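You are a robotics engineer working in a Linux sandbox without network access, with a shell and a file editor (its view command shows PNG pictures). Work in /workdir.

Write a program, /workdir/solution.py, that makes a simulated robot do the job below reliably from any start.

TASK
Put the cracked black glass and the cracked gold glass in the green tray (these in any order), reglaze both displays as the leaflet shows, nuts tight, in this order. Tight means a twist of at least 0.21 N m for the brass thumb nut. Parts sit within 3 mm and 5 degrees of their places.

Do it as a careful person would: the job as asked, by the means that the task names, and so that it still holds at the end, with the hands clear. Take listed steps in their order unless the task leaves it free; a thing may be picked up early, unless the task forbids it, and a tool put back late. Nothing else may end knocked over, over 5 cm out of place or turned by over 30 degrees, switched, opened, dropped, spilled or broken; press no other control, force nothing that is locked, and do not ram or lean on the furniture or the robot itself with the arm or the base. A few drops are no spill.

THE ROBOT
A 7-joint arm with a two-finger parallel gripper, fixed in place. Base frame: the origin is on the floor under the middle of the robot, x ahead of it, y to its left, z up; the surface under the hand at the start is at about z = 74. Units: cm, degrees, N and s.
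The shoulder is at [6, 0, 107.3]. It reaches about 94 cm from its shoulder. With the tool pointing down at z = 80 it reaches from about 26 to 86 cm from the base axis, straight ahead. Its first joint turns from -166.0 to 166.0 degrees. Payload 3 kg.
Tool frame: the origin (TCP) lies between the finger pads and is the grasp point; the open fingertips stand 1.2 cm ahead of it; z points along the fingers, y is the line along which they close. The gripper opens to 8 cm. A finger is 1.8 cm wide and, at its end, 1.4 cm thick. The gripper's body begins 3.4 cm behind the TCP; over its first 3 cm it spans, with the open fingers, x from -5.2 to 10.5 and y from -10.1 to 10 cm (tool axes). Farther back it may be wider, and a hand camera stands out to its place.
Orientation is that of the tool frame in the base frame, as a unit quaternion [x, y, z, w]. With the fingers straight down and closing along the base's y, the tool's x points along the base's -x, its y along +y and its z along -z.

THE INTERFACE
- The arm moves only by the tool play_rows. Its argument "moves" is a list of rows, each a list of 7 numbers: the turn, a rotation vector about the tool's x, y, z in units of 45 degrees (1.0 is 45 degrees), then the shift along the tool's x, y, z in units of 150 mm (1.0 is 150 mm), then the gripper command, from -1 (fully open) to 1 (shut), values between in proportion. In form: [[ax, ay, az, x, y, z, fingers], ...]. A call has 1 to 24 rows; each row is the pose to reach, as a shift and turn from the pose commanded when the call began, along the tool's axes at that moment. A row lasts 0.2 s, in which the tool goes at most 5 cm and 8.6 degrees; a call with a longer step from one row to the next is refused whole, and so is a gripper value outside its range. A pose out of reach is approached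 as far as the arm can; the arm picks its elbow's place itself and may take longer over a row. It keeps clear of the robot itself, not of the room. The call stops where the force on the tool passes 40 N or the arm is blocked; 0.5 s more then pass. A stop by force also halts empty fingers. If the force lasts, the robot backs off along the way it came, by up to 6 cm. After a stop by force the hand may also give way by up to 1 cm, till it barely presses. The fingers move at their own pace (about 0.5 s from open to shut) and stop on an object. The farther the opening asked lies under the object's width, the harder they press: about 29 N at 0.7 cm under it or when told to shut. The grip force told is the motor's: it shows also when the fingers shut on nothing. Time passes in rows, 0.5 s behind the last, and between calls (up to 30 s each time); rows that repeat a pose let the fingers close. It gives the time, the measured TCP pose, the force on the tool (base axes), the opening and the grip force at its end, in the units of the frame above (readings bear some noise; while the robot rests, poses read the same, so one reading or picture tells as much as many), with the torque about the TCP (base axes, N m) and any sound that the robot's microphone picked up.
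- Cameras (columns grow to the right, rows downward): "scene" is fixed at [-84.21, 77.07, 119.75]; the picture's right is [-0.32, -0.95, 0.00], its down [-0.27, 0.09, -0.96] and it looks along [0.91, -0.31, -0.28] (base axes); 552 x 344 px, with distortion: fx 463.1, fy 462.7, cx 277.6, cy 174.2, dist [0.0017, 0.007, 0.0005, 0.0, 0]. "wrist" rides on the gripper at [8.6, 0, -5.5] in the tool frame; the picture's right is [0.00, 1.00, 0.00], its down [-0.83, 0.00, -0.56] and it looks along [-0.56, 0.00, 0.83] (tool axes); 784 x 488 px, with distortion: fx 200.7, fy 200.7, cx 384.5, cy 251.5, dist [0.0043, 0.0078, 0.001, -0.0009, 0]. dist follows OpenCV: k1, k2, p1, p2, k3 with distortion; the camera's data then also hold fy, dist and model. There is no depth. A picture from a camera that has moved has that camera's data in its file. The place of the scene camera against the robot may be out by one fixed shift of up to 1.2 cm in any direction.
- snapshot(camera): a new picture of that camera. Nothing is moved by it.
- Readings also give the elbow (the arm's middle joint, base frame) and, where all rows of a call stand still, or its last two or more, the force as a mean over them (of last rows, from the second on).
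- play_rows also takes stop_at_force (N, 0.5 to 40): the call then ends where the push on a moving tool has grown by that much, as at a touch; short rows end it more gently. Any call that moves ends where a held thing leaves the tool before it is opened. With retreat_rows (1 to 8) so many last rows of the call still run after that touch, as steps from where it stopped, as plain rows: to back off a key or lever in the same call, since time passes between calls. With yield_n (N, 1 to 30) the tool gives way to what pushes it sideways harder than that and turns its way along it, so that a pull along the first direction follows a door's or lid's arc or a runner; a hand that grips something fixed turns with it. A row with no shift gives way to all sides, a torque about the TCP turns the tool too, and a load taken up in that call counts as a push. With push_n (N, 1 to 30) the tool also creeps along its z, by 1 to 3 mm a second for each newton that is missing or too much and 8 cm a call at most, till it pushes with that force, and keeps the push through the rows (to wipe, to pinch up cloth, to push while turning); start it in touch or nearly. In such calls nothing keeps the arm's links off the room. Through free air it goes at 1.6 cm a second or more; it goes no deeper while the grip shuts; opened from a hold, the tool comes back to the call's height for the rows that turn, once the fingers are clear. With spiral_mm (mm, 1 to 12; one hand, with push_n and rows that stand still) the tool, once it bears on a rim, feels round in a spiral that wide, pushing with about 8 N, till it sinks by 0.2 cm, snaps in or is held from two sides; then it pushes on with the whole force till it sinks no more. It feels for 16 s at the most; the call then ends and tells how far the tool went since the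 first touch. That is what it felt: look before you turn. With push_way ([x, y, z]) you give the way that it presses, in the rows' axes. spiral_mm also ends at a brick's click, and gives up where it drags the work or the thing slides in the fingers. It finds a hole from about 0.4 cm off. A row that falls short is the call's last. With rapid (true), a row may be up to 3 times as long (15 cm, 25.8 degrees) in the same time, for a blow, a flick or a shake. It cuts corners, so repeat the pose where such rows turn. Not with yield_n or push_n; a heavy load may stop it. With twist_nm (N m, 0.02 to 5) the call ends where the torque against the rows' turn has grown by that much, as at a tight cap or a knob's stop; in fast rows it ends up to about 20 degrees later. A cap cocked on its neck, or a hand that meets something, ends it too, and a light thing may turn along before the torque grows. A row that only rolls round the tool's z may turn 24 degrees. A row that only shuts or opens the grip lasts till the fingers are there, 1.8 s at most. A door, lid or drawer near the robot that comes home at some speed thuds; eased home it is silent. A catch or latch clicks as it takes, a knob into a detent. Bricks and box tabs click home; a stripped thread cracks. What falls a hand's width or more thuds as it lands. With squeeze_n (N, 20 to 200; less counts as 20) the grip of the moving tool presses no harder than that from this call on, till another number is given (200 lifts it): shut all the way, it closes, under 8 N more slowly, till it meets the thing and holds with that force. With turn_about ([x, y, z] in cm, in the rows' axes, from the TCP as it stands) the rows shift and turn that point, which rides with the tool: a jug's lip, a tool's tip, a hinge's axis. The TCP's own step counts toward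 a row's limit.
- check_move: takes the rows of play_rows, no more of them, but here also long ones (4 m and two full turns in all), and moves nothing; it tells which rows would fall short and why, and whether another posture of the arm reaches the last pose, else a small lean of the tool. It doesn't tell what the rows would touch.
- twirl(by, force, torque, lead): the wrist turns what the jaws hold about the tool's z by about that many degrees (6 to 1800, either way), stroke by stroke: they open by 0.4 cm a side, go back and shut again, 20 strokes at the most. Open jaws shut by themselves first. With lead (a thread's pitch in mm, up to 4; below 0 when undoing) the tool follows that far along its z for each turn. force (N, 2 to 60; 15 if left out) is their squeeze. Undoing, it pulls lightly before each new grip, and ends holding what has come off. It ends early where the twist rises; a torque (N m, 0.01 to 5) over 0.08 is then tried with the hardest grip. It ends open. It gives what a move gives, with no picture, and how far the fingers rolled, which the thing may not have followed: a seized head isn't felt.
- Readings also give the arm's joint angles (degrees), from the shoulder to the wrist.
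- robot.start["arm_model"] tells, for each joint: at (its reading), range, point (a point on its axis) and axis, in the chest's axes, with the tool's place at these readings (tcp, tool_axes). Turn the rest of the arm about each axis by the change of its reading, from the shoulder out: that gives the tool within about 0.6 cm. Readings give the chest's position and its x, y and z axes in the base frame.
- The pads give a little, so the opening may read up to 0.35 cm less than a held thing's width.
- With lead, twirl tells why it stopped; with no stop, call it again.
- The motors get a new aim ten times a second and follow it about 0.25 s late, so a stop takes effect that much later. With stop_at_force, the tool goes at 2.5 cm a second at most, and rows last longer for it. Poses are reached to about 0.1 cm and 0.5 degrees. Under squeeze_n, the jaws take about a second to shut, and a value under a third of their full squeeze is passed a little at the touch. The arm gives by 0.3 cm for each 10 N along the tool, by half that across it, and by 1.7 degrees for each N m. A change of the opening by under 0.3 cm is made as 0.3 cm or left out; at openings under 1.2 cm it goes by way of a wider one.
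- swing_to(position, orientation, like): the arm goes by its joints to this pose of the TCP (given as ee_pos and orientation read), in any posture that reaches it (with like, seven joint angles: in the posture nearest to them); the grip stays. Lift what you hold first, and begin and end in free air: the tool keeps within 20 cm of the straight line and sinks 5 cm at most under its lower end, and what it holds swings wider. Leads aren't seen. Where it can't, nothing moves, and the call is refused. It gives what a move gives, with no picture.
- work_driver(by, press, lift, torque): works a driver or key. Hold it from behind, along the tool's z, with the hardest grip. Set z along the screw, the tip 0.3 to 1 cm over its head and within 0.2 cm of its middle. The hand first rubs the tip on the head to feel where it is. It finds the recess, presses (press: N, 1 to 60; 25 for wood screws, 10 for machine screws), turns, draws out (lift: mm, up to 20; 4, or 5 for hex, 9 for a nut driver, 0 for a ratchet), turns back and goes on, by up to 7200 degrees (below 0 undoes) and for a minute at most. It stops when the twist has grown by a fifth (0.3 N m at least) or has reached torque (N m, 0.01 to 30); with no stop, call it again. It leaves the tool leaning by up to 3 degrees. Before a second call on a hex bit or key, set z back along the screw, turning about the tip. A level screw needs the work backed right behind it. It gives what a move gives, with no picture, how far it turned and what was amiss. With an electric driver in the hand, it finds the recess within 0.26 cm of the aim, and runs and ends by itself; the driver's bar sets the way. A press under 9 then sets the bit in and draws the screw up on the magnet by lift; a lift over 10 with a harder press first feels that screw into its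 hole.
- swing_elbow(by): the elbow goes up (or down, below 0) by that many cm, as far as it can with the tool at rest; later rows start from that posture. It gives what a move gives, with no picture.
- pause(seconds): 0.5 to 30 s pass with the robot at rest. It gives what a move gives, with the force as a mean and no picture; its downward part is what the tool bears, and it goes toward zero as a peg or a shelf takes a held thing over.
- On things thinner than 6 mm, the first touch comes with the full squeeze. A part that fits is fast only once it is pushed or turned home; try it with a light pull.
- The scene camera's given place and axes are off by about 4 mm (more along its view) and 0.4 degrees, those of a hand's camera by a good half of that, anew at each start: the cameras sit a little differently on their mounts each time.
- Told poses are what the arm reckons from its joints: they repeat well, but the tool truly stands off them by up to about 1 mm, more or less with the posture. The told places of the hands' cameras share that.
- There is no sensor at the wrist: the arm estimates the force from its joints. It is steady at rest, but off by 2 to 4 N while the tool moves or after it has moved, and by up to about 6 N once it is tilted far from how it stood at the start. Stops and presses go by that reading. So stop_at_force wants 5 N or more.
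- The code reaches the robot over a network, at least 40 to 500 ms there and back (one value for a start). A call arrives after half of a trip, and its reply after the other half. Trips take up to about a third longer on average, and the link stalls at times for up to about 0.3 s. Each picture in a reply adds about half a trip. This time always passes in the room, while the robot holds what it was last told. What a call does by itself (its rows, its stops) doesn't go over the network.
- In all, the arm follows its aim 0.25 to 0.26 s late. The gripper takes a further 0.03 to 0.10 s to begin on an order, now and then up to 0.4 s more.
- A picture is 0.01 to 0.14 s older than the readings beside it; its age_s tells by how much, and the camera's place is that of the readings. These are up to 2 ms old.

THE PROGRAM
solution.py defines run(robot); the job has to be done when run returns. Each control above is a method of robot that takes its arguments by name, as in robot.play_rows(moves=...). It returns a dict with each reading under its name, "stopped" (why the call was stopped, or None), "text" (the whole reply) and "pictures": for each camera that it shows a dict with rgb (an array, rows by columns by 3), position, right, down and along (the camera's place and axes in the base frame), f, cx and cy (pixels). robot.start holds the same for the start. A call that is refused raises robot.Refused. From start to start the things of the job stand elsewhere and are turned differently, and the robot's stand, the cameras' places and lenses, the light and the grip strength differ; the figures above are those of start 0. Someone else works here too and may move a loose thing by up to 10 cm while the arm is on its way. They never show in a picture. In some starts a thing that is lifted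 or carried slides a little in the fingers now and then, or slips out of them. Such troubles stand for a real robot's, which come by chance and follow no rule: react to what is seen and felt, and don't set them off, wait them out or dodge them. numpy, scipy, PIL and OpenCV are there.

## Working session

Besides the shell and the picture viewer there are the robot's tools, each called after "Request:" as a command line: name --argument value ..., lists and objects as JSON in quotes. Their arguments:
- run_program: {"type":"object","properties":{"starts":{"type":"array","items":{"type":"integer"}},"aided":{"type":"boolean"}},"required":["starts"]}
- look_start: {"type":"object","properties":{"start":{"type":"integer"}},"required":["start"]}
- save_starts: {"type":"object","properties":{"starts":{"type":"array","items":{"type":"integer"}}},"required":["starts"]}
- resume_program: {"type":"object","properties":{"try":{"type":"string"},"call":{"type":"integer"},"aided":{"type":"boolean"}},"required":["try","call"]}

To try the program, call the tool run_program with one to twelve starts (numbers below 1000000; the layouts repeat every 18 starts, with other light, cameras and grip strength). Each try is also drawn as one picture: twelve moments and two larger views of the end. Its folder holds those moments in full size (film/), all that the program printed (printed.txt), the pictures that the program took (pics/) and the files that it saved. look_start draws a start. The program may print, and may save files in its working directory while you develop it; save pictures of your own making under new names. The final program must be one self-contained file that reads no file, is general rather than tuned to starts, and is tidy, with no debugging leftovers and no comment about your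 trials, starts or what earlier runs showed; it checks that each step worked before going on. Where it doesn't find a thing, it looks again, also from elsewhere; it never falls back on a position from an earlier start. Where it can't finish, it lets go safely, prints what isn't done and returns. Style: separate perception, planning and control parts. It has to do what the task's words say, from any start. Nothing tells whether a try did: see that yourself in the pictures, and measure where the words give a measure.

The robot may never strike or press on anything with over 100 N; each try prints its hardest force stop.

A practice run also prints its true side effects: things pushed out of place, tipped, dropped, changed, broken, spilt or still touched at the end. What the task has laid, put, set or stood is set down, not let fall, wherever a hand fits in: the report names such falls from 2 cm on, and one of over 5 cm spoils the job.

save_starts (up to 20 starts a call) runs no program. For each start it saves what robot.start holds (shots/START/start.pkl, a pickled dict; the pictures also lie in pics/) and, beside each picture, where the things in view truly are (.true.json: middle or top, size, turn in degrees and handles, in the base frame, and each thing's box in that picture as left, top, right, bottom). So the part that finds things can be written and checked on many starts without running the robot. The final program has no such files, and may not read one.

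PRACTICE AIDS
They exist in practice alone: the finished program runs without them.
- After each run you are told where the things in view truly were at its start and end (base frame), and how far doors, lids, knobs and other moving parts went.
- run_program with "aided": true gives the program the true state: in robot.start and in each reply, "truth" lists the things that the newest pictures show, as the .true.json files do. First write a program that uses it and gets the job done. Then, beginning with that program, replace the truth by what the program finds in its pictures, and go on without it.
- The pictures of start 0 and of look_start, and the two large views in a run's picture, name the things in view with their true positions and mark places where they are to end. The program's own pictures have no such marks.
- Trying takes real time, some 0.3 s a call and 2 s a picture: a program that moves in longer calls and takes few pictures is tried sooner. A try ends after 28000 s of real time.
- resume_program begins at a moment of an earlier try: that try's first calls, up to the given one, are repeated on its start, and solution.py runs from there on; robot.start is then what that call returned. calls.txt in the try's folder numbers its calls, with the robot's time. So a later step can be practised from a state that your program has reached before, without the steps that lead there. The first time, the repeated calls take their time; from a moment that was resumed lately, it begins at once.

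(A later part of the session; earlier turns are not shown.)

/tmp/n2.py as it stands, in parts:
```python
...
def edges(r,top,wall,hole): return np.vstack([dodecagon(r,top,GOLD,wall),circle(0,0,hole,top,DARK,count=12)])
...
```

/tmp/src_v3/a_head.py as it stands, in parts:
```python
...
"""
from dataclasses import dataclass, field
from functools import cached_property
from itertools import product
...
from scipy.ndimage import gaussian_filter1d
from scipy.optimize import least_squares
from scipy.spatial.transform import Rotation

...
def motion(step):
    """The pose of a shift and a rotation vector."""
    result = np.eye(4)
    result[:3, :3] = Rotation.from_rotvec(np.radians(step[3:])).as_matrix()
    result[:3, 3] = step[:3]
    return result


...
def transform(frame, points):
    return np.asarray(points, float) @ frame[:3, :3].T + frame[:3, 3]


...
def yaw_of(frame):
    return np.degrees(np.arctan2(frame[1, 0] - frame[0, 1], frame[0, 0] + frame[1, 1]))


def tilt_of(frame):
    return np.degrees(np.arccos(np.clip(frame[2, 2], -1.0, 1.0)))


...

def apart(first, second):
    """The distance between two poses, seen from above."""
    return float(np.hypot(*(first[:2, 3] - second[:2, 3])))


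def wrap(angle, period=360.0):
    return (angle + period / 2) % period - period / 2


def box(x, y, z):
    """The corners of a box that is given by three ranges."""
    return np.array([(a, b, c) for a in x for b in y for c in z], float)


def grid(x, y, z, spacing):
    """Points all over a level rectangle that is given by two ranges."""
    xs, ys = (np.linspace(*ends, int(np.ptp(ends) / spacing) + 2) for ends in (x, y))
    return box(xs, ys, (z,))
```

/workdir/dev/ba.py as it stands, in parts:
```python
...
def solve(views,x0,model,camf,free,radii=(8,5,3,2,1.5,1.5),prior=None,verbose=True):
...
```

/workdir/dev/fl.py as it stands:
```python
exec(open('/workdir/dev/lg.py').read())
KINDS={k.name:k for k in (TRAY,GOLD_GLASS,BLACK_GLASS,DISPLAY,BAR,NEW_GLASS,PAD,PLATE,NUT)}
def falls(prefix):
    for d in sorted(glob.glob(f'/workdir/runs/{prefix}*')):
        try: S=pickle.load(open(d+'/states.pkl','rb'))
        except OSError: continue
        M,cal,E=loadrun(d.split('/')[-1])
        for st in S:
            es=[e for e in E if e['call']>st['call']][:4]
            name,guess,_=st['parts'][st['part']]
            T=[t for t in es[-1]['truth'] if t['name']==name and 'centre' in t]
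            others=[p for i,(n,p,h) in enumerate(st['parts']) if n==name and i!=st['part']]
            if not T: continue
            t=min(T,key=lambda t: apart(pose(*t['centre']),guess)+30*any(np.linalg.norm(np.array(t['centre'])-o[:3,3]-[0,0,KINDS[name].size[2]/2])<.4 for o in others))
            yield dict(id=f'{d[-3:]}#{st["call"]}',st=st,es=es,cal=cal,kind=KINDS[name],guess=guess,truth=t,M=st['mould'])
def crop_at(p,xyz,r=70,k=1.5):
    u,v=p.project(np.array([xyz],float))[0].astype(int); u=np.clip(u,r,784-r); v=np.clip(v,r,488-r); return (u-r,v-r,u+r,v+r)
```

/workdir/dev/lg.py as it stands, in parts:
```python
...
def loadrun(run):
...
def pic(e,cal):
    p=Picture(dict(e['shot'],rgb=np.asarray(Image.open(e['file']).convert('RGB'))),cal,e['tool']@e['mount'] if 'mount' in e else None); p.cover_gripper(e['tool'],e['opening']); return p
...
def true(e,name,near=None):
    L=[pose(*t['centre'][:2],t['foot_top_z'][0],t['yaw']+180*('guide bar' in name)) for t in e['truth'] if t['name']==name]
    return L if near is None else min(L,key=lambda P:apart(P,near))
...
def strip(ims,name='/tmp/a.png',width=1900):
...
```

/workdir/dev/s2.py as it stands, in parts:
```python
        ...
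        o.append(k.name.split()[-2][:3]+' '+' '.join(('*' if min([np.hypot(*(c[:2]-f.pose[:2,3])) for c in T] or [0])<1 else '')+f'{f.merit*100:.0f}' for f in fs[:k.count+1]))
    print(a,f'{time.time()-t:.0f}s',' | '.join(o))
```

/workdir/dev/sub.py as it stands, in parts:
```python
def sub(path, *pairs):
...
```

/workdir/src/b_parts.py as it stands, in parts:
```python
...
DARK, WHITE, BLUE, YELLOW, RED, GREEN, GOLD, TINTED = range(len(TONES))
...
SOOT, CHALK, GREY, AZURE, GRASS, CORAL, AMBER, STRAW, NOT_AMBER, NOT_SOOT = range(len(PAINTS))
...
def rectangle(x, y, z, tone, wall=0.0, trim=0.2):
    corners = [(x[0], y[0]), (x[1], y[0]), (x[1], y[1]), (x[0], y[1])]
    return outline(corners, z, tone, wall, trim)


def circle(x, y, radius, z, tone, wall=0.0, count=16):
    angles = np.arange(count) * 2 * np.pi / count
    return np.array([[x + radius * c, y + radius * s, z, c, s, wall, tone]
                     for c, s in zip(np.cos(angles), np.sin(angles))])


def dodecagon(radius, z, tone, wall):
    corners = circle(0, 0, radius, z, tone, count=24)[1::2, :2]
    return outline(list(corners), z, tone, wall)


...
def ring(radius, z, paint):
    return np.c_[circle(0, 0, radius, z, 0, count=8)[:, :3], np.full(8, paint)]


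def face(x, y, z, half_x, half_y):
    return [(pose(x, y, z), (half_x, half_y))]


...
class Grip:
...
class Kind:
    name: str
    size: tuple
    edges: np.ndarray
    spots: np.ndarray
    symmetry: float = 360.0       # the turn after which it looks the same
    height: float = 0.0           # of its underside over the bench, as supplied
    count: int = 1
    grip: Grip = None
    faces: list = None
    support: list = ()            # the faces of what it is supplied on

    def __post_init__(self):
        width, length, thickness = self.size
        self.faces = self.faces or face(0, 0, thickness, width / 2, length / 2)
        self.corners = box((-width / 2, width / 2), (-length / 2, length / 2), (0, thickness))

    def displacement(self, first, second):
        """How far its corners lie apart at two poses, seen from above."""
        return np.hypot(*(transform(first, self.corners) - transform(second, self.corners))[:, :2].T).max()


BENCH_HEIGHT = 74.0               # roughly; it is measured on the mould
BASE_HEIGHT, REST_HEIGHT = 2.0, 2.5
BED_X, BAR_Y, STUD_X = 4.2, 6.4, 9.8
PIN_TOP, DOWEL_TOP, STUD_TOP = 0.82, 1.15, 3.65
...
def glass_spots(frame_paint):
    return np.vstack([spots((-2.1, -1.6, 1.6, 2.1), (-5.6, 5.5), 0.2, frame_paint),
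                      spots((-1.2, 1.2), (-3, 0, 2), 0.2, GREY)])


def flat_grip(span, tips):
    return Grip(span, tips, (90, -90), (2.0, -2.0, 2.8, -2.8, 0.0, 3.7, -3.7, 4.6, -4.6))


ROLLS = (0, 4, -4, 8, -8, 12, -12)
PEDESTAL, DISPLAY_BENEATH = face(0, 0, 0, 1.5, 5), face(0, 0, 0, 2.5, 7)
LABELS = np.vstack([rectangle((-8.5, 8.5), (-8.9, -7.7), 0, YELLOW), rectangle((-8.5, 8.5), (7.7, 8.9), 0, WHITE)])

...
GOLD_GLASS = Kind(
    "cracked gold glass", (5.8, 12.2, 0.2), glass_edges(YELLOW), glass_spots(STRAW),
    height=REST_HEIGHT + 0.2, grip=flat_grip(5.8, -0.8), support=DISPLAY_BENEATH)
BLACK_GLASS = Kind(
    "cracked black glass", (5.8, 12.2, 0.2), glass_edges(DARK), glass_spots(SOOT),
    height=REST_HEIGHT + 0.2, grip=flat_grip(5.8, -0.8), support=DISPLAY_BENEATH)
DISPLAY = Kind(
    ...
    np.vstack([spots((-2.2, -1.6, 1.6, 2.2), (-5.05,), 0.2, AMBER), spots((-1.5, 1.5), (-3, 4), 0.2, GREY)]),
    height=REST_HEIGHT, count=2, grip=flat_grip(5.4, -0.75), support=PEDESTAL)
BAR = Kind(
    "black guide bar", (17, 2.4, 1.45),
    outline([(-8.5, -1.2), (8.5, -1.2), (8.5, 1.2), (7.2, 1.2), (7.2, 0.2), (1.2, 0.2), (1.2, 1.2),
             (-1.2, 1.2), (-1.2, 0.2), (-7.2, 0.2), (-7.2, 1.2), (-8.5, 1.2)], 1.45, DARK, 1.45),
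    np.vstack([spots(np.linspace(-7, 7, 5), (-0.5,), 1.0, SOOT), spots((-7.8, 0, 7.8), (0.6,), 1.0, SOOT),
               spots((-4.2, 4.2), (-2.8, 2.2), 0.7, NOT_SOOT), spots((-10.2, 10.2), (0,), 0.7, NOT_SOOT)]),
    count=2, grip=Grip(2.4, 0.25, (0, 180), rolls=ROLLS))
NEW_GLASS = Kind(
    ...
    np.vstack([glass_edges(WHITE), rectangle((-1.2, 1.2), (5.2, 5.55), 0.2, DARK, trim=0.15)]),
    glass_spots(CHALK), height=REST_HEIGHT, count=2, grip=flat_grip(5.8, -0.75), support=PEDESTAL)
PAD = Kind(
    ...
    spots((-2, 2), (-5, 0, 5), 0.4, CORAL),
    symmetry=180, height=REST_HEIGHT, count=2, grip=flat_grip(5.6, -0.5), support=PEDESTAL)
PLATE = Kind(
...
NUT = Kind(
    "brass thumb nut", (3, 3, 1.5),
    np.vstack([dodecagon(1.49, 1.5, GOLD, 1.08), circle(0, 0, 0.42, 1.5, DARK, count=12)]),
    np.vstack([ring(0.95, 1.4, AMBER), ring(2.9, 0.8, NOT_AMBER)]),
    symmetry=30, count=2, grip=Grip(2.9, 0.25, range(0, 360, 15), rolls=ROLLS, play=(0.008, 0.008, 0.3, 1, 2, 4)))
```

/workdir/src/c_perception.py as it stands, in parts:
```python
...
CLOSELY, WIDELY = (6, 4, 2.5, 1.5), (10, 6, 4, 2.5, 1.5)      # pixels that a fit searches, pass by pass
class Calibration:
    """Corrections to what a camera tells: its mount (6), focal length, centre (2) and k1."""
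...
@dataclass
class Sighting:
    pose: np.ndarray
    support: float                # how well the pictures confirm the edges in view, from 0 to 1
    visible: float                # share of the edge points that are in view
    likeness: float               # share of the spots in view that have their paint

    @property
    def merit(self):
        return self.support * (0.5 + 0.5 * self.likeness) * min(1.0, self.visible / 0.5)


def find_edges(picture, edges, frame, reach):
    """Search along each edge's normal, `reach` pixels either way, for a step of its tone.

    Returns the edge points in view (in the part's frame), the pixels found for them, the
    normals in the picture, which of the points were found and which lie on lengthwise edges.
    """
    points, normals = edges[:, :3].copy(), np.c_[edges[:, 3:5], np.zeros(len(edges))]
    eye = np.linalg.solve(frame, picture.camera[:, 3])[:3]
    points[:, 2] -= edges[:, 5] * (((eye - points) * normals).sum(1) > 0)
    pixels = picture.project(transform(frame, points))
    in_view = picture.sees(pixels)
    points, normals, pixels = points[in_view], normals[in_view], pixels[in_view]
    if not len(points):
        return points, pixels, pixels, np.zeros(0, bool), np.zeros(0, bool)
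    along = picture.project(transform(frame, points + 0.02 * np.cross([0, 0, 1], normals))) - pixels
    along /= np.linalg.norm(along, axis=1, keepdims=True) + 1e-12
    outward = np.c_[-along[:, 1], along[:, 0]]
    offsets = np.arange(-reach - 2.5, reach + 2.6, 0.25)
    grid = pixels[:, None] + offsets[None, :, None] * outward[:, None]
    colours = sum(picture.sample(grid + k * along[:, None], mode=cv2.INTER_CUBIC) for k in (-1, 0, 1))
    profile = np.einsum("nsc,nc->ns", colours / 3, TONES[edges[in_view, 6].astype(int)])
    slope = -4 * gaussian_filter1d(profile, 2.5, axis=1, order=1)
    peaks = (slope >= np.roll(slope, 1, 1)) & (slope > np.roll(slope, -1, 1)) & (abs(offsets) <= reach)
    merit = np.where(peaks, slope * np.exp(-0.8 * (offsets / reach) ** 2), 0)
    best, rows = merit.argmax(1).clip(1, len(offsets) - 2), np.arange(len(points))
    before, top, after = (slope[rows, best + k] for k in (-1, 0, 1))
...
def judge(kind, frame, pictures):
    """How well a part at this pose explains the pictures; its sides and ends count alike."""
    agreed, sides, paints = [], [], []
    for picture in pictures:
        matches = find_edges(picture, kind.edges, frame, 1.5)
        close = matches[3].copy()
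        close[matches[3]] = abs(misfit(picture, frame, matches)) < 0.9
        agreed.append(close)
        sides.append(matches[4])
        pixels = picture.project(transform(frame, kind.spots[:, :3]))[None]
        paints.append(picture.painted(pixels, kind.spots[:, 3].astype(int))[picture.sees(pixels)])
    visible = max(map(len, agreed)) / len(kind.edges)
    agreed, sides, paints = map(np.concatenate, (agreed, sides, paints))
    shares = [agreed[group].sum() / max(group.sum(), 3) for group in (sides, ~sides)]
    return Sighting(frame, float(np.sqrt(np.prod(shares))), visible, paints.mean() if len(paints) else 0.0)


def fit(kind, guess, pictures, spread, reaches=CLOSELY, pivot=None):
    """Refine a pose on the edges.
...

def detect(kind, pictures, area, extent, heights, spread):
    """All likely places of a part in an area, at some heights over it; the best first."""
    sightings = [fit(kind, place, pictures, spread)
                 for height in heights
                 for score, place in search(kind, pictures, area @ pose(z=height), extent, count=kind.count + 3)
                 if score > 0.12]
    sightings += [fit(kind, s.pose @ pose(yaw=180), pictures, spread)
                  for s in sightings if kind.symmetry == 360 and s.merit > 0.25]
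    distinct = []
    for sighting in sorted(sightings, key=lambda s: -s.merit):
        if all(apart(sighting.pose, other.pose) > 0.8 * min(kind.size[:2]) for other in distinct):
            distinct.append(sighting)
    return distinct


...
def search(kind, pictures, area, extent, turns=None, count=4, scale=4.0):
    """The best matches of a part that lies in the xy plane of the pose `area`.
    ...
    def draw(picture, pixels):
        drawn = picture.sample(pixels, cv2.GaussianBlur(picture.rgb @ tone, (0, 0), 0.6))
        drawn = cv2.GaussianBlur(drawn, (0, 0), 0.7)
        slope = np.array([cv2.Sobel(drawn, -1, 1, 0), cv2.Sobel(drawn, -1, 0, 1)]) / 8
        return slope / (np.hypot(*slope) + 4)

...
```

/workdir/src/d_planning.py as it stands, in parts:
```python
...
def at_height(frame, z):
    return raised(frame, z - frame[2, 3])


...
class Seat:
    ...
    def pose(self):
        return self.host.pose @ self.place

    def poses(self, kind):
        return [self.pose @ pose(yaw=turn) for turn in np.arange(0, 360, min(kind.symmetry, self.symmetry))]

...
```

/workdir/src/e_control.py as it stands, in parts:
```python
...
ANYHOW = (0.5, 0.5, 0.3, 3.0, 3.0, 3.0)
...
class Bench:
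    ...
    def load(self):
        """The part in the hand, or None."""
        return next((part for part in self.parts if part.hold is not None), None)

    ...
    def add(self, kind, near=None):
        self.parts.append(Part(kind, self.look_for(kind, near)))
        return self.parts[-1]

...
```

```bash
cd /workdir && nproc && cat > dev/ds.py <<'E'
# builds /tmp/falls.pkl: the falls of the drop runs with what is needed to test detection offline
exec(open('/workdir/dev/fl.py').read())
out=[]
for pre in sys.argv[1:]:
    for f in falls(pre): out.append(dict(f,kind=f['kind'].name,cal=f['cal'].values))
pickle.dump(out,open('/workdir/dev/falls.pkl','wb')); print(len(out))
E
python3 dev/ds.py 030; cat > dev/det.py <<'E'
exec(open('/workdir/dev/fl.py').read())
from multiprocessing import Pool
cv2.setNumThreads(1)
F=pickle.load(open('/workdir/dev/falls.pkl','rb'))
def setup(f,sel):
    cal=Calibration(); cal.values=f['cal']; ps=[pic(f['es'][i],cal) for i in sel]
    area=f['M']@pose(*np.linalg.solve(f['M'],f['guess'])[:2,3],-2)
    return KINDS[f['kind']],ps,area
def grade(kind,f,S):
    t=f['truth']; c=np.array(t['centre'])
    def err(s):
        d=transform(s.pose,(0,0,kind.size[2]/2))-c
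        return np.linalg.norm(d*[1,1,.7])<.4 and abs(tilt_of(s.pose)-t['tilt'])<5 and (t['tilt']>90 or abs(wrap(yaw_of(s.pose)-t['yaw']-180*(kind is BAR),kind.symmetry))<8 or kind is NUT)
    others=[p for i,(n,p,h) in enumerate(f['st']['parts']) if n==kind.name and i!=f['st']['part']]
    good=max([s.merit for s in S if err(s)],default=0)
    bad=[s for s in S if not err(s) and all(apart(s.pose,o)>1 for o in others)]
    b=max(bad,key=lambda s:s.merit,default=None)
    return good,(b.merit if b else 0),(np.linalg.norm(b.pose[:2,3]-c[:2]) if b else 0)
def report(fn,only=None):
    G=[f for f in F if only is None or only(f)]
    t=time.time()
    with Pool(4) as p: R=p.map(fn,G,1)
    n=0
    for f,(g,b,d) in zip(G,R):
        ok=g>.5 and g>b; n+=ok
        if not ok or b>.45 and d>1: print(f"{f['id']} {f['kind'].split()[-2][:3]}{f['kind'].split()[-1][:3]} t{f['truth']['tilt']} {g:.2f}/{b:.2f}@{d:.0f}{'' if ok else ' X'}",end=' | ')
    print('\nok',n,'of',len(G),f'{time.time()-t:.0f}s')
E
cat > /tmp/d1.py <<'E'
exec(open('/workdir/dev/det.py').read())
def old(f):
    kind,ps,area=setup(f,(2,3))
    return grade(kind,f,detect(kind,ps,area,(15,15),{kind.height,0,.5,2.7,3.5},ANYHOW))
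def new(f):
    kind,ps,area=setup(f,(2,3)); S=[]
    C=[(sc,pl) for h in (0,1,2,3,4) for sc,pl in search(kind,ps,area@pose(z=h),(15,15),count=kind.count+2) if sc>.1]
    for sc,pl in C:
        for rx,ry in ((0,0),(15,0),(-15,0),(0,22),(0,-22)):
            S.append(fit(kind,pl@motion([0,0,0,rx,ry,0]),ps,(1,1,1,12,12,6),WIDELY))
    S=sorted(S,key=lambda s:-s.merit)
    S+=[fit(kind,s.pose@pose(yaw=180),ps,ANYHOW) for s in S[:10] if kind.symmetry==360]
    return grade(kind,f,S)
report(old); report(new)
E
python3 /tmp/d1.py
```

```text
2
81
201#47 golgla t0 0.00/0.79@0 X | 201#354 whigla t21 0.00/0.48@0 X | 201#459 prepad t0 1.00/0.50@16 | 201#584 thunut t180 0.00/0.82@0 X | 203#203 bardis t0 0.86/0.45@5 | 203#255 bardis t20 0.00/0.45@10 X | 203#391 guibar t180 0.00/0.88@0 X | 203#754 whigla t3 0.99/0.47@6 | 203#808 whigla t21 0.00/0.49@0 X | 203#841 prepad t47 0.00/0.32@0 X | 203#871 prepad t36 0.00/0.34@5 X | 203#1265 thunut t21 0.00/0.62@0 X | 203#1421 thunut t17 0.00/0.35@3 X | 204#336 whigla t26 0.00/0.76@0 X | 204#417 prepad t19 0.00/0.52@0 X | 204#508 prepla t9 0.00/0.42@13 X | 206#98 blagla t4 0.00/0.60@0 X | 206#312 bardis t0 0.92/0.47@5 | 206#365 bardis t0 0.00/0.64@3 X | 207#160 bardis t0 0.82/0.48@7 | 207#612 prepla t8 0.00/0.29@14 X | 207#660 thunut t180 0.00/0.72@0 X | 208#99 blagla t4 0.00/0.66@0 X | 208#147 bardis t0 0.76/0.50@8 | 208#250 guibar t0 0.81/0.51@18 | 208#390 whigla t23 0.00/0.45@0 X | 208#423 prepad t22 0.00/0.27@2 X | 208#468 thunut t180 0.00/0.69@0 X | 208#573 thunut t180 0.00/0.99@18 X | 209#151 bardis t7 0.82/0.48@17 | 209#201 guibar t0 0.00/0.49@1 X | 209#571 prepla t0 0.00/0.32@14 X | 
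ok 57 of 81 49s
201#47 golgla t0 0.79/0.79@0 X | 201#113 bardis t0 0.63/0.65@0 X | 201#459 prepad t0 1.00/0.65@2 | 201#584 thunut t180 0.00/0.85@0 X | 203#255 bardis t20 0.90/0.61@18 | 203#391 guibar t180 0.00/0.88@0 X | 203#841 prepad t47 0.00/0.98@0 X | 203#871 prepad t36 0.76/0.90@5 X | 204#148 bardis t0 0.78/0.64@3 | 204#508 prepla t9 0.00/0.49@13 X | 205#47 golgla t0 0.79/0.79@0 X | 206#98 blagla t4 0.59/0.60@0 X | 206#365 bardis t0 0.80/0.63@3 | 206#482 guibar t10 0.85/0.65@16 | 206#790 thunut t0 0.77/0.89@0 X | 207#160 bardis t0 0.82/0.53@7 | 207#214 bardis t4 0.82/0.61@11 | 207#660 thunut t180 0.00/0.74@0 X | 208#99 blagla t4 0.59/0.66@0 X | 208#390 whigla t23 0.86/0.69@21 | 208#468 thunut t180 0.00/0.84@0 X | 208#573 thunut t180 0.00/1.00@18 X | 209#571 prepla t0 0.00/0.35@22 X | 
ok 66 of 81 117s
```

```bash
cd /workdir && cat > /tmp/v.py <<'E'
exec(open('/workdir/dev/det.py').read())
D={f['id']:f for f in F}; ims=[]
for i in ('209#571','204#508'):
    kind,ps,area=setup(D[i],(2,)); t=D[i]['truth']; P=pose(*t['centre'][:2],t['foot_top_z'][0],t['yaw'])
    ims.append(draw(ps[0],[(transform(P,kind.edges[:,:3]),(255,0,0))],(150,150,650,450),1.5 and 1))
for i in ('201#584','207#660','208#468','206#790','203#1265'):
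    kind,ps,area=setup(D[i],(0,2))
    for p in ps: ims.append(draw(p,[],crop_at(p,D[i]['truth']['centre'],30),4,1,.7))
M,cal,E=loadrun('030_start203')
for e in [e for e in E if 391<e['call']<440 and e['label'].startswith('look<approach')or 391<e['call']<440 and 'measure' in e['label']][:2]:
    ims.append(draw(pic(e,cal),[],(100,100,700,400),1,1,.5))
strip(ims,width=1500)
E
python3 /tmp/v.py && echo ok
```

```text
ok
```

View /tmp/a.png

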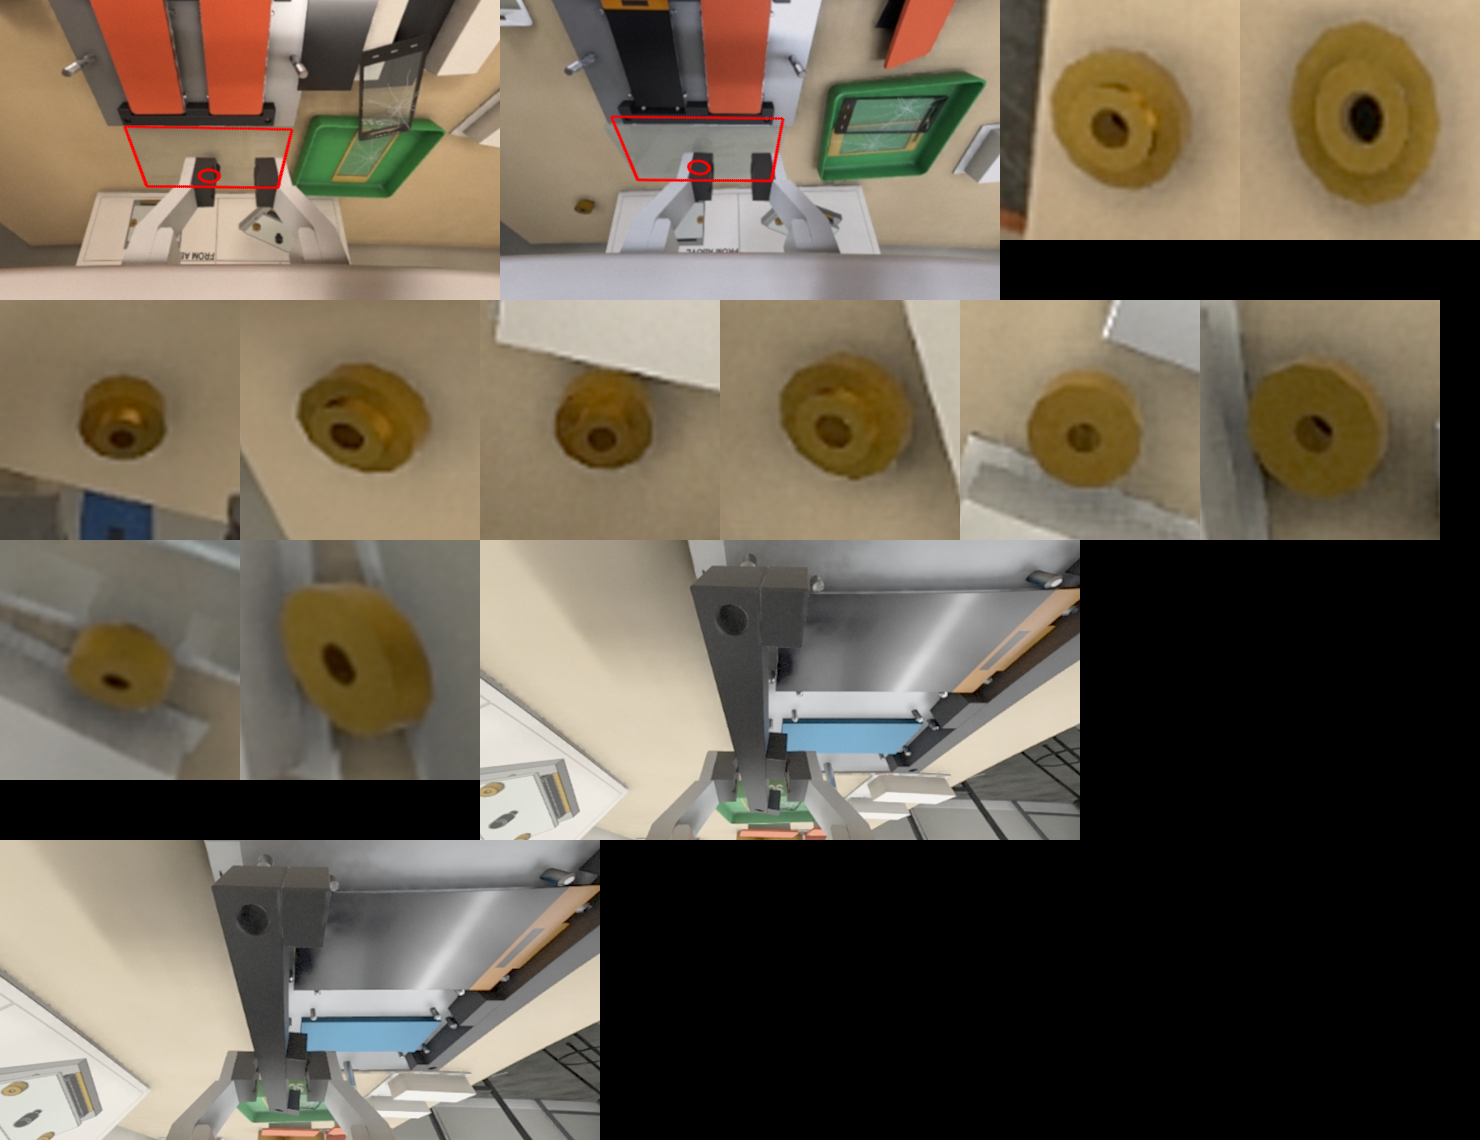

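```bash
cd /workdir && cat > /tmp/v.py <<'E'
exec(open('/workdir/dev/det.py').read())
ims=[]
M,cal,E=loadrun('030_start203')
def near(es): 
    for e in es:
        p=pic(e,cal); ims.append(draw(p,[],(280,60,480,330),3,1.3,.45))
up=[e for e in E if 391<e['call']<440 and ('approach' in e['label'] or 'pick' in e['label'] or 'check' in e['label'])]
print([(e['call'],e['label'],[(t['tilt'],t['size'],t['centre'][2],t['foot_top_z']) for t in e['truth'] if 'guide' in t['name']]) for e in up])
near(up[1:2])
M,cal,E=loadrun('031_start300')
dn=[e for e in E if any('guide' in f[0] for f in e['fits']) and 'pick' in e['label']]
near(dn[:2])
strip(ims,width=1900)
e=up[0]; print({t['name']:t.get('size') for t in e['truth']})
st=pickle.load(open(glob.glob('/workdir/shots/0/start.pkl')[0],'rb')); print(st['arm_model']['range'])
E
python3 /tmp/v.py && echo ok
```

```text
[(407, 'approach<pick<transfer', [(180, [17.0, 2.4, 1.5], 74.7, [74.0, 75.5]), (0, [17.0, 2.4, 1.5], 76.7, [76.0, 77.5])]), (414, 'pick<transfer<transfer', [(180, [17.0, 2.4, 1.5], 74.7, [74.0, 75.5]), (0, [17.0, 2.4, 1.5], 76.7, [76.0, 77.5])])]
{'cracked black glass': [5.8, 12.2, 0.2], 'scrap': [15.4, 14.4], 'cracked gold glass': [5.8, 12.2, 0.2], 'bare display': [5.4, 11.2, 0.2], 'new white glass': [5.8, 12.2, 0.2], 'orange press pad': [5.6, 11.8, 0.4], 'black guide bar': [17.0, 2.4, 1.5], 'clear press plate': [22.0, 13.2, 3.5], 'brass thumb nut': [3.0, 3.0, 1.5], 'leaflet': [42.0, 19.3, 26.5], 'bonding mould': [23.0, 18.0, 5.7]}
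[[-164.0, 164.0], [-99.0, 99.0], [-164.0, 164.0], [6.0, 174.0], [-164.0, 164.0], [-33.0, 179.0], [-209.0, 119.0]]
ok
```

View /tmp/a.png

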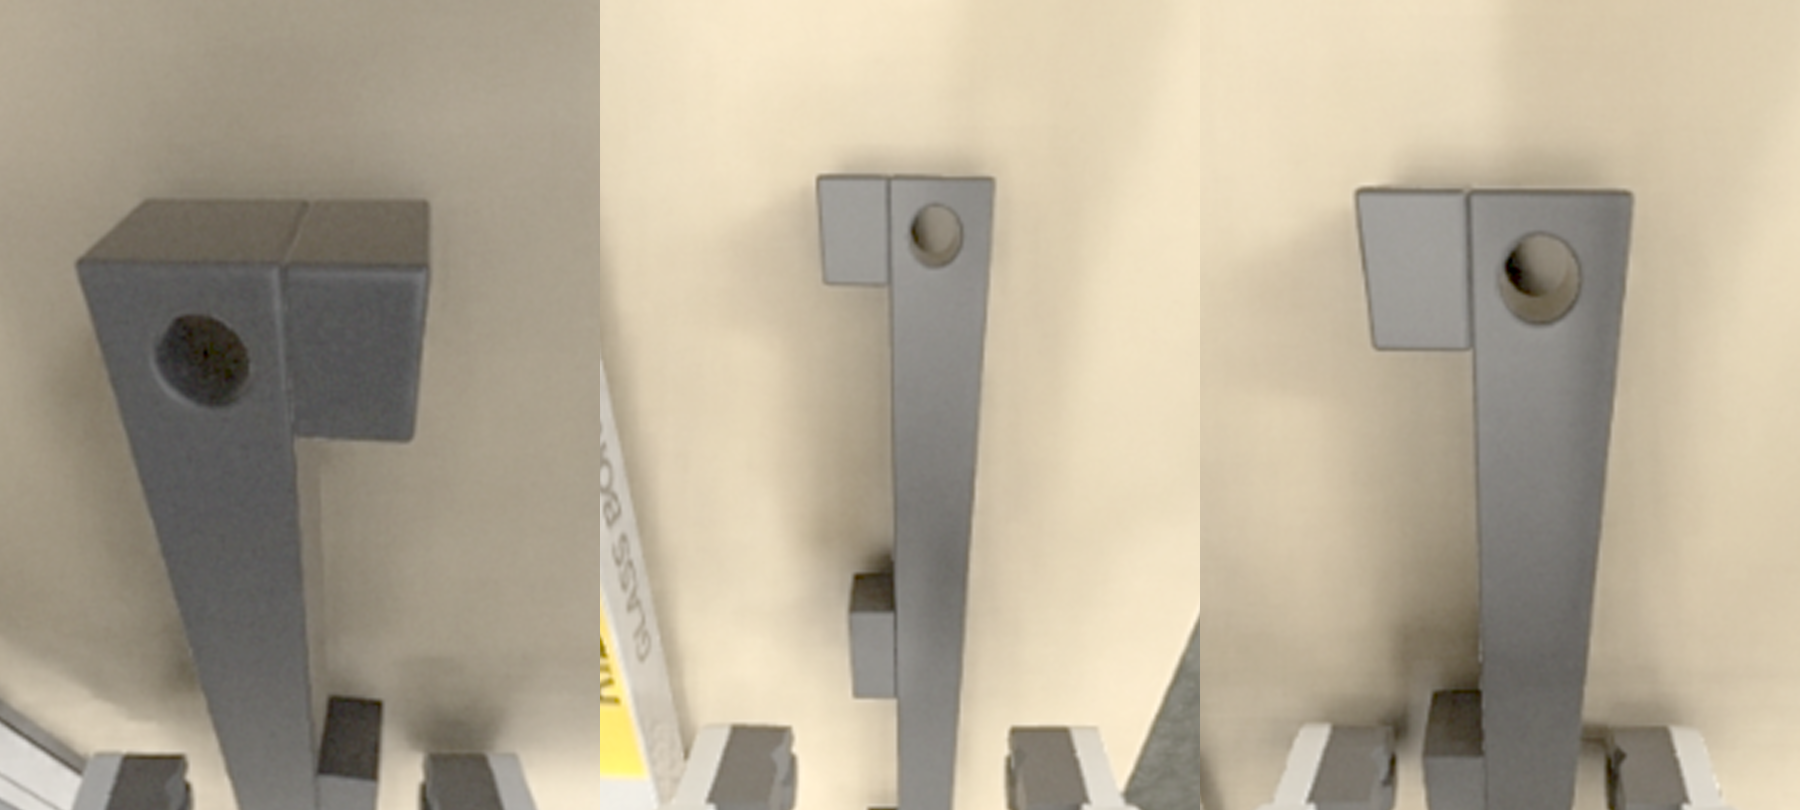

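```bash
cd /workdir && cat > /tmp/v.py <<'E'
exec(open('/workdir/dev/det.py').read())
seen={};offs=[]
for f in glob.glob('/workdir/shots/*/pics/*.true.json'):
    T=json.load(open(f)); T=T if isinstance(T,list) else T.get('things') or list(T.values())[0]
    for t in T:
        if 'size' in t: seen.setdefault(t['name'],set()).add(tuple(t['size']))
    G=[t for t in T if 'cracked' in t['name'] and 'centre' in t]; Ds=[t for t in T if 'bare' in t['name'] and 'centre' in t]
    for g in G:
        for d in Ds:
            r=np.linalg.solve(pose(*g['centre'],g['yaw']),pose(*d['centre'],d['yaw']))
            if abs(r[0,3])<2: offs.append([*r[:3,3],yaw_of(r)])
print(seen); print(np.min(offs,0),np.max(offs,0))
M,cal,E=loadrun('031_start300'); e=[e for e in E if 'check' in e['label']]
ims=[]
for name in ('display rest','press pad rest','new glass rest'):
    best=None
    for e in E[40:]:
        for t in e['truth']:
            if t['name']==name:
                d=np.linalg.norm((e['tool']@e['mount'])[:3,3]-t['centre'])
                if best is None or d<best[0]: best=(d,e,t)
    d,e,t=best; P=pose(*t['centre'][:2],74,t['yaw']); w,l,_=t['size']; p=pic(e,cal)
    xs=(-4.6,4.6) if w>10 else (0,)
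    ims.append(draw(p,[(transform(P,rectangle((-w/2,w/2),(-l/2,l/2),.2,0)[:,:3]),(255,0,0))]+[(transform(P,rectangle((x-1.5,x+1.5),(-4.5,4.5),2.5,0)[:,:3]),(0,0,255)) for x in xs],(0,0,784,420),1))
strip(ims,width=1600)
E
python3 /tmp/v.py && echo ok
```

```text
{'cracked black glass': {(5.8, 12.2, 0.2)}, 'scrap': {(15.4, 14.4)}, 'cracked gold glass': {(5.8, 12.2, 0.2)}, 'bare display': {(5.4, 11.2, 0.2)}, 'new white glass': {(5.8, 12.2, 0.2)}, 'orange press pad': {(5.6, 11.8, 0.4)}, 'black guide bar': {(17.0, 2.4, 1.5)}, 'clear press plate': {(22.0, 13.2, 3.5)}, 'brass thumb nut': {(3.0, 3.0, 1.5)}, 'display rest': {(14.0, 10.0, 2.5)}, 'press pad rest': {(5.6, 10.4, 2.5)}, 'bonding mould': {(23.0, 18.0, 5.7)}, 'green tray': {(16.0, 15.0, 2.5)}, 'new glass rest': {(14.0, 10.0, 2.5)}, 'red tape gun': {(30.7, 12.5, 5.8)}}
[-0.08 -1.7  -0.2  -0.  ] [ 0.1  -1.53 -0.2   0.  ]
ok
```

View /tmp/a.png

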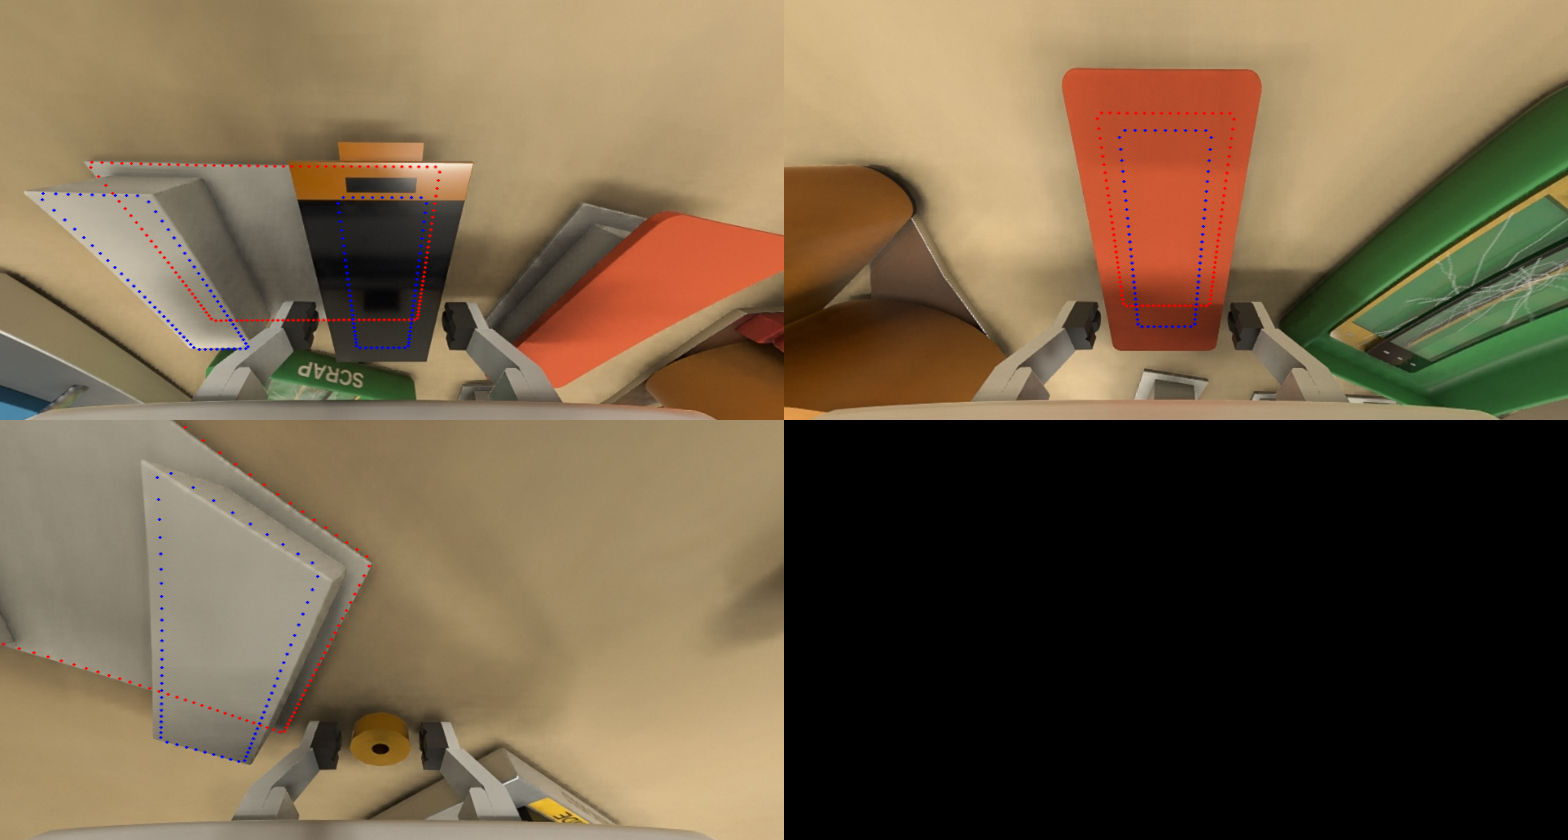

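```bash
cd /workdir && rm -rf /tmp/src_v4 && cp -r src /tmp/src_v4 && python3 - <<'E'
exec(open('dev/sub.py').read())
sub('src/a_head.py',
 ("from dataclasses import dataclass, field\n","from dataclasses import dataclass, field, replace\n"),
 ("from scipy.optimize import least_squares\n","from scipy.optimize import least_squares, linprog\n"),
 ("def apart(first, second):",'''def unit(angle):
    return pose(yaw=angle)[:2, 0]


def apart(first, second):'''))
sub('src/b_parts.py',
 ("""    support: list = ()            # the faces of what it is supplied on
""","""    tumbles: tuple = ((15, 0), (0, 22))           # tilts about its x and y, either way, that a fall leads to
"""),
 ("""        self.corners = box((-width / 2, width / 2), (-length / 2, length / 2), (0, thickness))
""","""        self.ranges = (-width / 2, width / 2), (-length / 2, length / 2)
        self.corners = box(*self.ranges, (0, thickness))
        self.underside = grid(*self.ranges, 0, 0.3)
"""),
 ("""        return np.hypot(*(transform(first, self.corners) - transform(second, self.corners))[:, :2].T).max()
""","""        return np.hypot(*(transform(first, self.corners) - transform(second, self.corners))[:, :2].T).max()

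    def rise(self, first, second):
        \"\"\"How much higher each of its corners lies at the second of two poses.\"\"\"
        return (transform(second, self.corners) - transform(first, self.corners))[:, 2]
"""),
 ("""PEDESTAL, DISPLAY_BENEATH = face(0, 0, 0, 1.5, 5), face(0, 0, 0, 2.5, 7)
""","""REST = face(0, 0, 0, 1.8, 4.5) + face(0, 0, 0.2 - REST_HEIGHT, 2.6, 5.1)
REST_LINK = face(0, 0, 0.2 - REST_HEIGHT, 4.6, 5)         # between the two pedestals of a double rest
DISPLAY_UNDER_GLASS = pose(0, -1.6, -0.2)
"""),
 ("""glass_spots(STRAW),
    height=REST_HEIGHT + 0.2, grip=flat_grip(5.8, -0.8), support=DISPLAY_BENEATH)""","""glass_spots(STRAW),
    height=REST_HEIGHT + 0.2, grip=flat_grip(5.8, -0.8))"""),
 ("""glass_spots(SOOT),
    height=REST_HEIGHT + 0.2, grip=flat_grip(5.8, -0.8), support=DISPLAY_BENEATH)""","""glass_spots(SOOT),
    height=REST_HEIGHT + 0.2, grip=flat_grip(5.8, -0.8))"""),
 ("grip=flat_grip(5.4, -0.75), support=PEDESTAL)","grip=flat_grip(5.4, -0.75), faces=face(0, 0, 0.2, 2.5, 5.6))"),
 ("grip=flat_grip(5.8, -0.75), support=PEDESTAL)","grip=flat_grip(5.8, -0.75))"),
 ("grip=flat_grip(5.6, -0.5), support=PEDESTAL)","grip=flat_grip(5.6, -0.5))"),
 ("count=2, grip=Grip(2.4, 0.25, (0, 180), rolls=ROLLS))","count=2, grip=Grip(2.4, 0.25, (0, 180), rolls=ROLLS), tumbles=((0, 8), (35, 0), (90, 0)))"),
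 (("""    symmetry=30, count=2, grip=Grip(2.9""",None),"""    symmetry=30, count=2, grip=Grip(2.9, 0.25, range(0, 360, 15), rolls=ROLLS, play=(0.008, 0.008, 0.3, 1, 2, 4)))
FLIPPED_NUT = replace(
    NUT, edges=np.vstack([dodecagon(1.49, 1.08, GOLD, 1.08), circle(0, 0, 0.42, 1.5, DARK, count=12)]),
    spots=np.vstack([ring(1.0, 1.0, AMBER), ring(2.9, 0.5, NOT_AMBER)]))
POSTURES = dict.fromkeys((NUT, FLIPPED_NUT), (NUT, FLIPPED_NUT))
"""))
sub('src/c_perception.py',
 ("""class Sighting:
    pose: np.ndarray""","""class Sighting:
    kind: Kind
    pose: np.ndarray"""),
 ("""    points[:, 2] -= edges[:, 5] * (((eye - points) * normals).sum(1) > 0)
""","""    from_below = eye[2] < 0.7
    points[:, 2] -= edges[:, 5] * ((((eye - points) * normals).sum(1) > 0) != from_below)
"""),
 ("""    outward = np.c_[-along[:, 1], along[:, 0]]
""","""    outward = np.c_[-along[:, 1], along[:, 0]] * (-1 if from_below else 1)
"""),
 ("""    return Sighting(frame, float(np.sqrt(np.prod(shares))), visible, paints.mean() if len(paints) else 0.0)""",
  """    return Sighting(kind, frame, float(np.sqrt(np.prod(shares))), visible, paints.mean() if len(paints) else 0.0)"""),
 (("def detect(kind","    distinct = []"),'''def detect(kind, pictures, area, extent, heights, spread, tilts=()):
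    """All likely places of a part in an area, at some heights over it and some tilts; the best first."""
    middle = pose(z=kind.size[2] / 2)
    turns = [pose()] + [middle @ motion([0, 0, 0, sign * x, sign * y, 0]) @ np.linalg.inv(middle)
                        for x, y in tilts for sign in (1, -1)]
    sightings = [fit(kind, place @ turn, pictures, spread, WIDELY if tilts else CLOSELY)
                 for height in heights
                 for score, place in search(kind, pictures, area @ pose(z=height), extent, count=kind.count + 3)
                 for turn in turns if score > 0.12]
    sightings.sort(key=lambda s: -s.merit)
    sightings += [fit(kind, s.pose @ pose(yaw=180), pictures, spread) for s in sightings[:12] if kind.symmetry == 360]
'''))
E
cat > /tmp/d1.py <<'E'
exec(open('/workdir/dev/det.py').read())
FALLEN=(1,1,1,12,12,6)
def new(f):
    kind,ps,area=setup(f,(2,3))
    S=sorted([s for k in POSTURES.get(kind,[kind]) for s in detect(k,ps,area,(15,15),(0,1,2,3,4),FALLEN,k.tumbles)],key=lambda s:-s.merit)
    return grade(kind,f,fix(S))
def fix(S): return [Sighting(s.kind,s.pose@motion([0,0,1.5,180,0,0]),s.support,s.visible,s.likeness) if s.kind is FLIPPED_NUT else s for s in S]
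def close(f):
    kind,ps,area=setup(f,(0,1,2)); area=at_height(pose(*f['truth']['centre']),area[2,3])
    S=sorted([s for k in POSTURES.get(kind,[kind]) for s in detect(k,ps,area,(3,3),(0,1,2,3,4),FALLEN,k.tumbles)],key=lambda s:-s.merit)
    if kind is NUT: print(f['id'],f['truth']['tilt'],[(s.kind is NUT,round(s.merit,2),round(tilt_of(s.pose)),round(s.pose[2,3]-area[2,3],2)) for s in S[:2]])
    return grade(kind,f,fix(S))
report(new); report(close)
E
sed -i 's/Pool(4)/Pool(2)/' dev/det.py; python3 /tmp/d1.py
```

```text
201#47 golgla t0 0.00/0.79@0 X | 201#113 bardis t0 0.00/0.65@0 X | 201#184 guibar t0 0.75/0.45@2 | 201#238 guibar t0 0.78/0.49@3 | 201#354 whigla t21 0.78/0.47@5 | 201#459 prepad t0 1.00/0.50@16 | 203#203 bardis t0 0.86/0.51@9 | 203#255 bardis t20 0.90/0.48@10 | 203#289 guibar t0 0.75/0.46@5 | 203#391 guibar t180 0.00/0.88@0 X | 203#754 whigla t3 0.99/0.47@6 | 203#841 prepad t47 0.00/0.98@0 X | 203#871 prepad t36 0.76/0.90@5 X | 203#1421 thunut t17 0.77/0.50@3 | 204#148 bardis t0 0.78/0.52@9 | 204#200 bardis t0 0.69/0.48@17 | 204#227 guibar t0 0.92/0.89@9 | 204#282 guibar t8 0.85/0.58@3 | 204#508 prepla t9 0.00/0.44@13 X | 206#98 blagla t4 0.00/0.60@0 X | 206#312 bardis t0 0.92/0.50@5 | 206#365 bardis t0 0.80/0.47@6 | 206#790 thunut t0 0.00/0.90@0 X | 207#160 bardis t0 0.82/0.53@7 | 207#268 guibar t8 0.89/0.71@6 | 208#99 blagla t4 0.00/0.64@0 X | 208#147 bardis t0 0.76/0.51@8 | 208#250 guibar t0 0.81/0.49@18 | 208#278 guibar t9 0.78/0.49@16 | 208#573 thunut t180 0.83/1.00@18 X | 209#151 bardis t7 0.82/0.51@13 | 209#571 prepla t0 0.00/0.35@22 X | 
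ok 70 of 81 124s
203#1265 21 [(True, np.float64(0.92), 22, np.float64(0.29)), (False, np.float64(0.58), 9, np.float64(0.41))]
206#790 0 [(True, np.float64(0.91), 7, np.float64(-0.13)), (False, np.float64(0.87), 7, np.float64(0.13))]
207#660 180 [(False, np.float64(0.98), 2, np.float64(-0.16)), (True, np.float64(0.78), 5, np.float64(-0.61))]
208#573 180 [(False, np.float64(0.83), 1, np.float64(1.92)), (True, np.float64(0.8), 9, np.float64(1.54))]
201#584 180 [(False, np.float64(0.99), 1, np.float64(-0.08)), (True, np.float64(0.84), 4, np.float64(-0.5))]
203#1421 17 [(True, np.float64(0.78), 20, np.float64(0.26)), (False, np.float64(0.57), 11, np.float64(0.44))]
206#847 0 [(True, np.float64(0.95), 1, np.float64(-0.03)), (False, np.float64(0.84), 16, np.float64(0.28))]
208#468 180 [(False, np.float64(0.93), 1, np.float64(-0.09)), (True, np.float64(0.79), 13, np.float64(-0.22))]
203#289 guibar t0 0.82/0.46@4 | 203#391 guibar t180 0.00/0.90@0 X | 203#841 prepad t47 0.00/0.97@0 X | 206#790 thunut t0 0.00/0.91@0 X | 207#45 golgla t12 0.00/0.00@0 X | 208#250 guibar t0 0.88/0.46@2 | 209#571 prepla t0 0.00/0.63@1 X | 
ok 76 of 81 92s
```

```bash
cd /workdir && grep -n "FLIPPED_NUT\|REST_LINK\|tumbles" src/*.py | cut -c1-140; sed -n '/^def detect/,/^def calibrate/p' src/c_perception.py
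```

```text
src/b_parts.py:95:    tumbles: tuple = ((15, 0), (0, 22))           # tilts about its x and y, either way, that a fall leads to
src/b_parts.py:136:REST_LINK = face(0, 0, 0.2 - REST_HEIGHT, 4.6, 5)         # between the two pedestals of a double rest
src/b_parts.py:181:    count=2, grip=Grip(2.4, 0.25, (0, 180), rolls=ROLLS), tumbles=((0, 8), (35, 0), (90, 0)))
src/b_parts.py:201:FLIPPED_NUT = replace(
src/b_parts.py:204:POSTURES = dict.fromkeys((NUT, FLIPPED_NUT), (NUT, FLIPPED_NUT))
def detect(kind, pictures, area, extent, heights, spread, tilts=()):
    """All likely places of a part in an area, at some heights over it and some tilts; the best first."""
    middle = pose(z=kind.size[2] / 2)
    turns = [pose()] + [middle @ motion([0, 0, 0, sign * x, sign * y, 0]) @ np.linalg.inv(middle)
                        for x, y in tilts for sign in (1, -1)]
    sightings = [fit(kind, place @ turn, pictures, spread, WIDELY if tilts else CLOSELY)
                 for height in heights
                 for score, place in search(kind, pictures, area @ pose(z=height), extent, count=kind.count + 3)
                 for turn in turns if score > 0.12]
    sightings.sort(key=lambda s: -s.merit)
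    sightings += [fit(kind, s.pose @ pose(yaw=180), pictures, spread) for s in sightings[:12] if kind.symmetry == 360]
    distinct = []
    for sighting in sorted(sightings, key=lambda s: -s.merit):
        if all(apart(sighting.pose, other.pose) > 0.8 * min(kind.size[:2]) for other in distinct):
            distinct.append(sighting)
    return distinct


def calibrate(calibration, pictures, guess):
```

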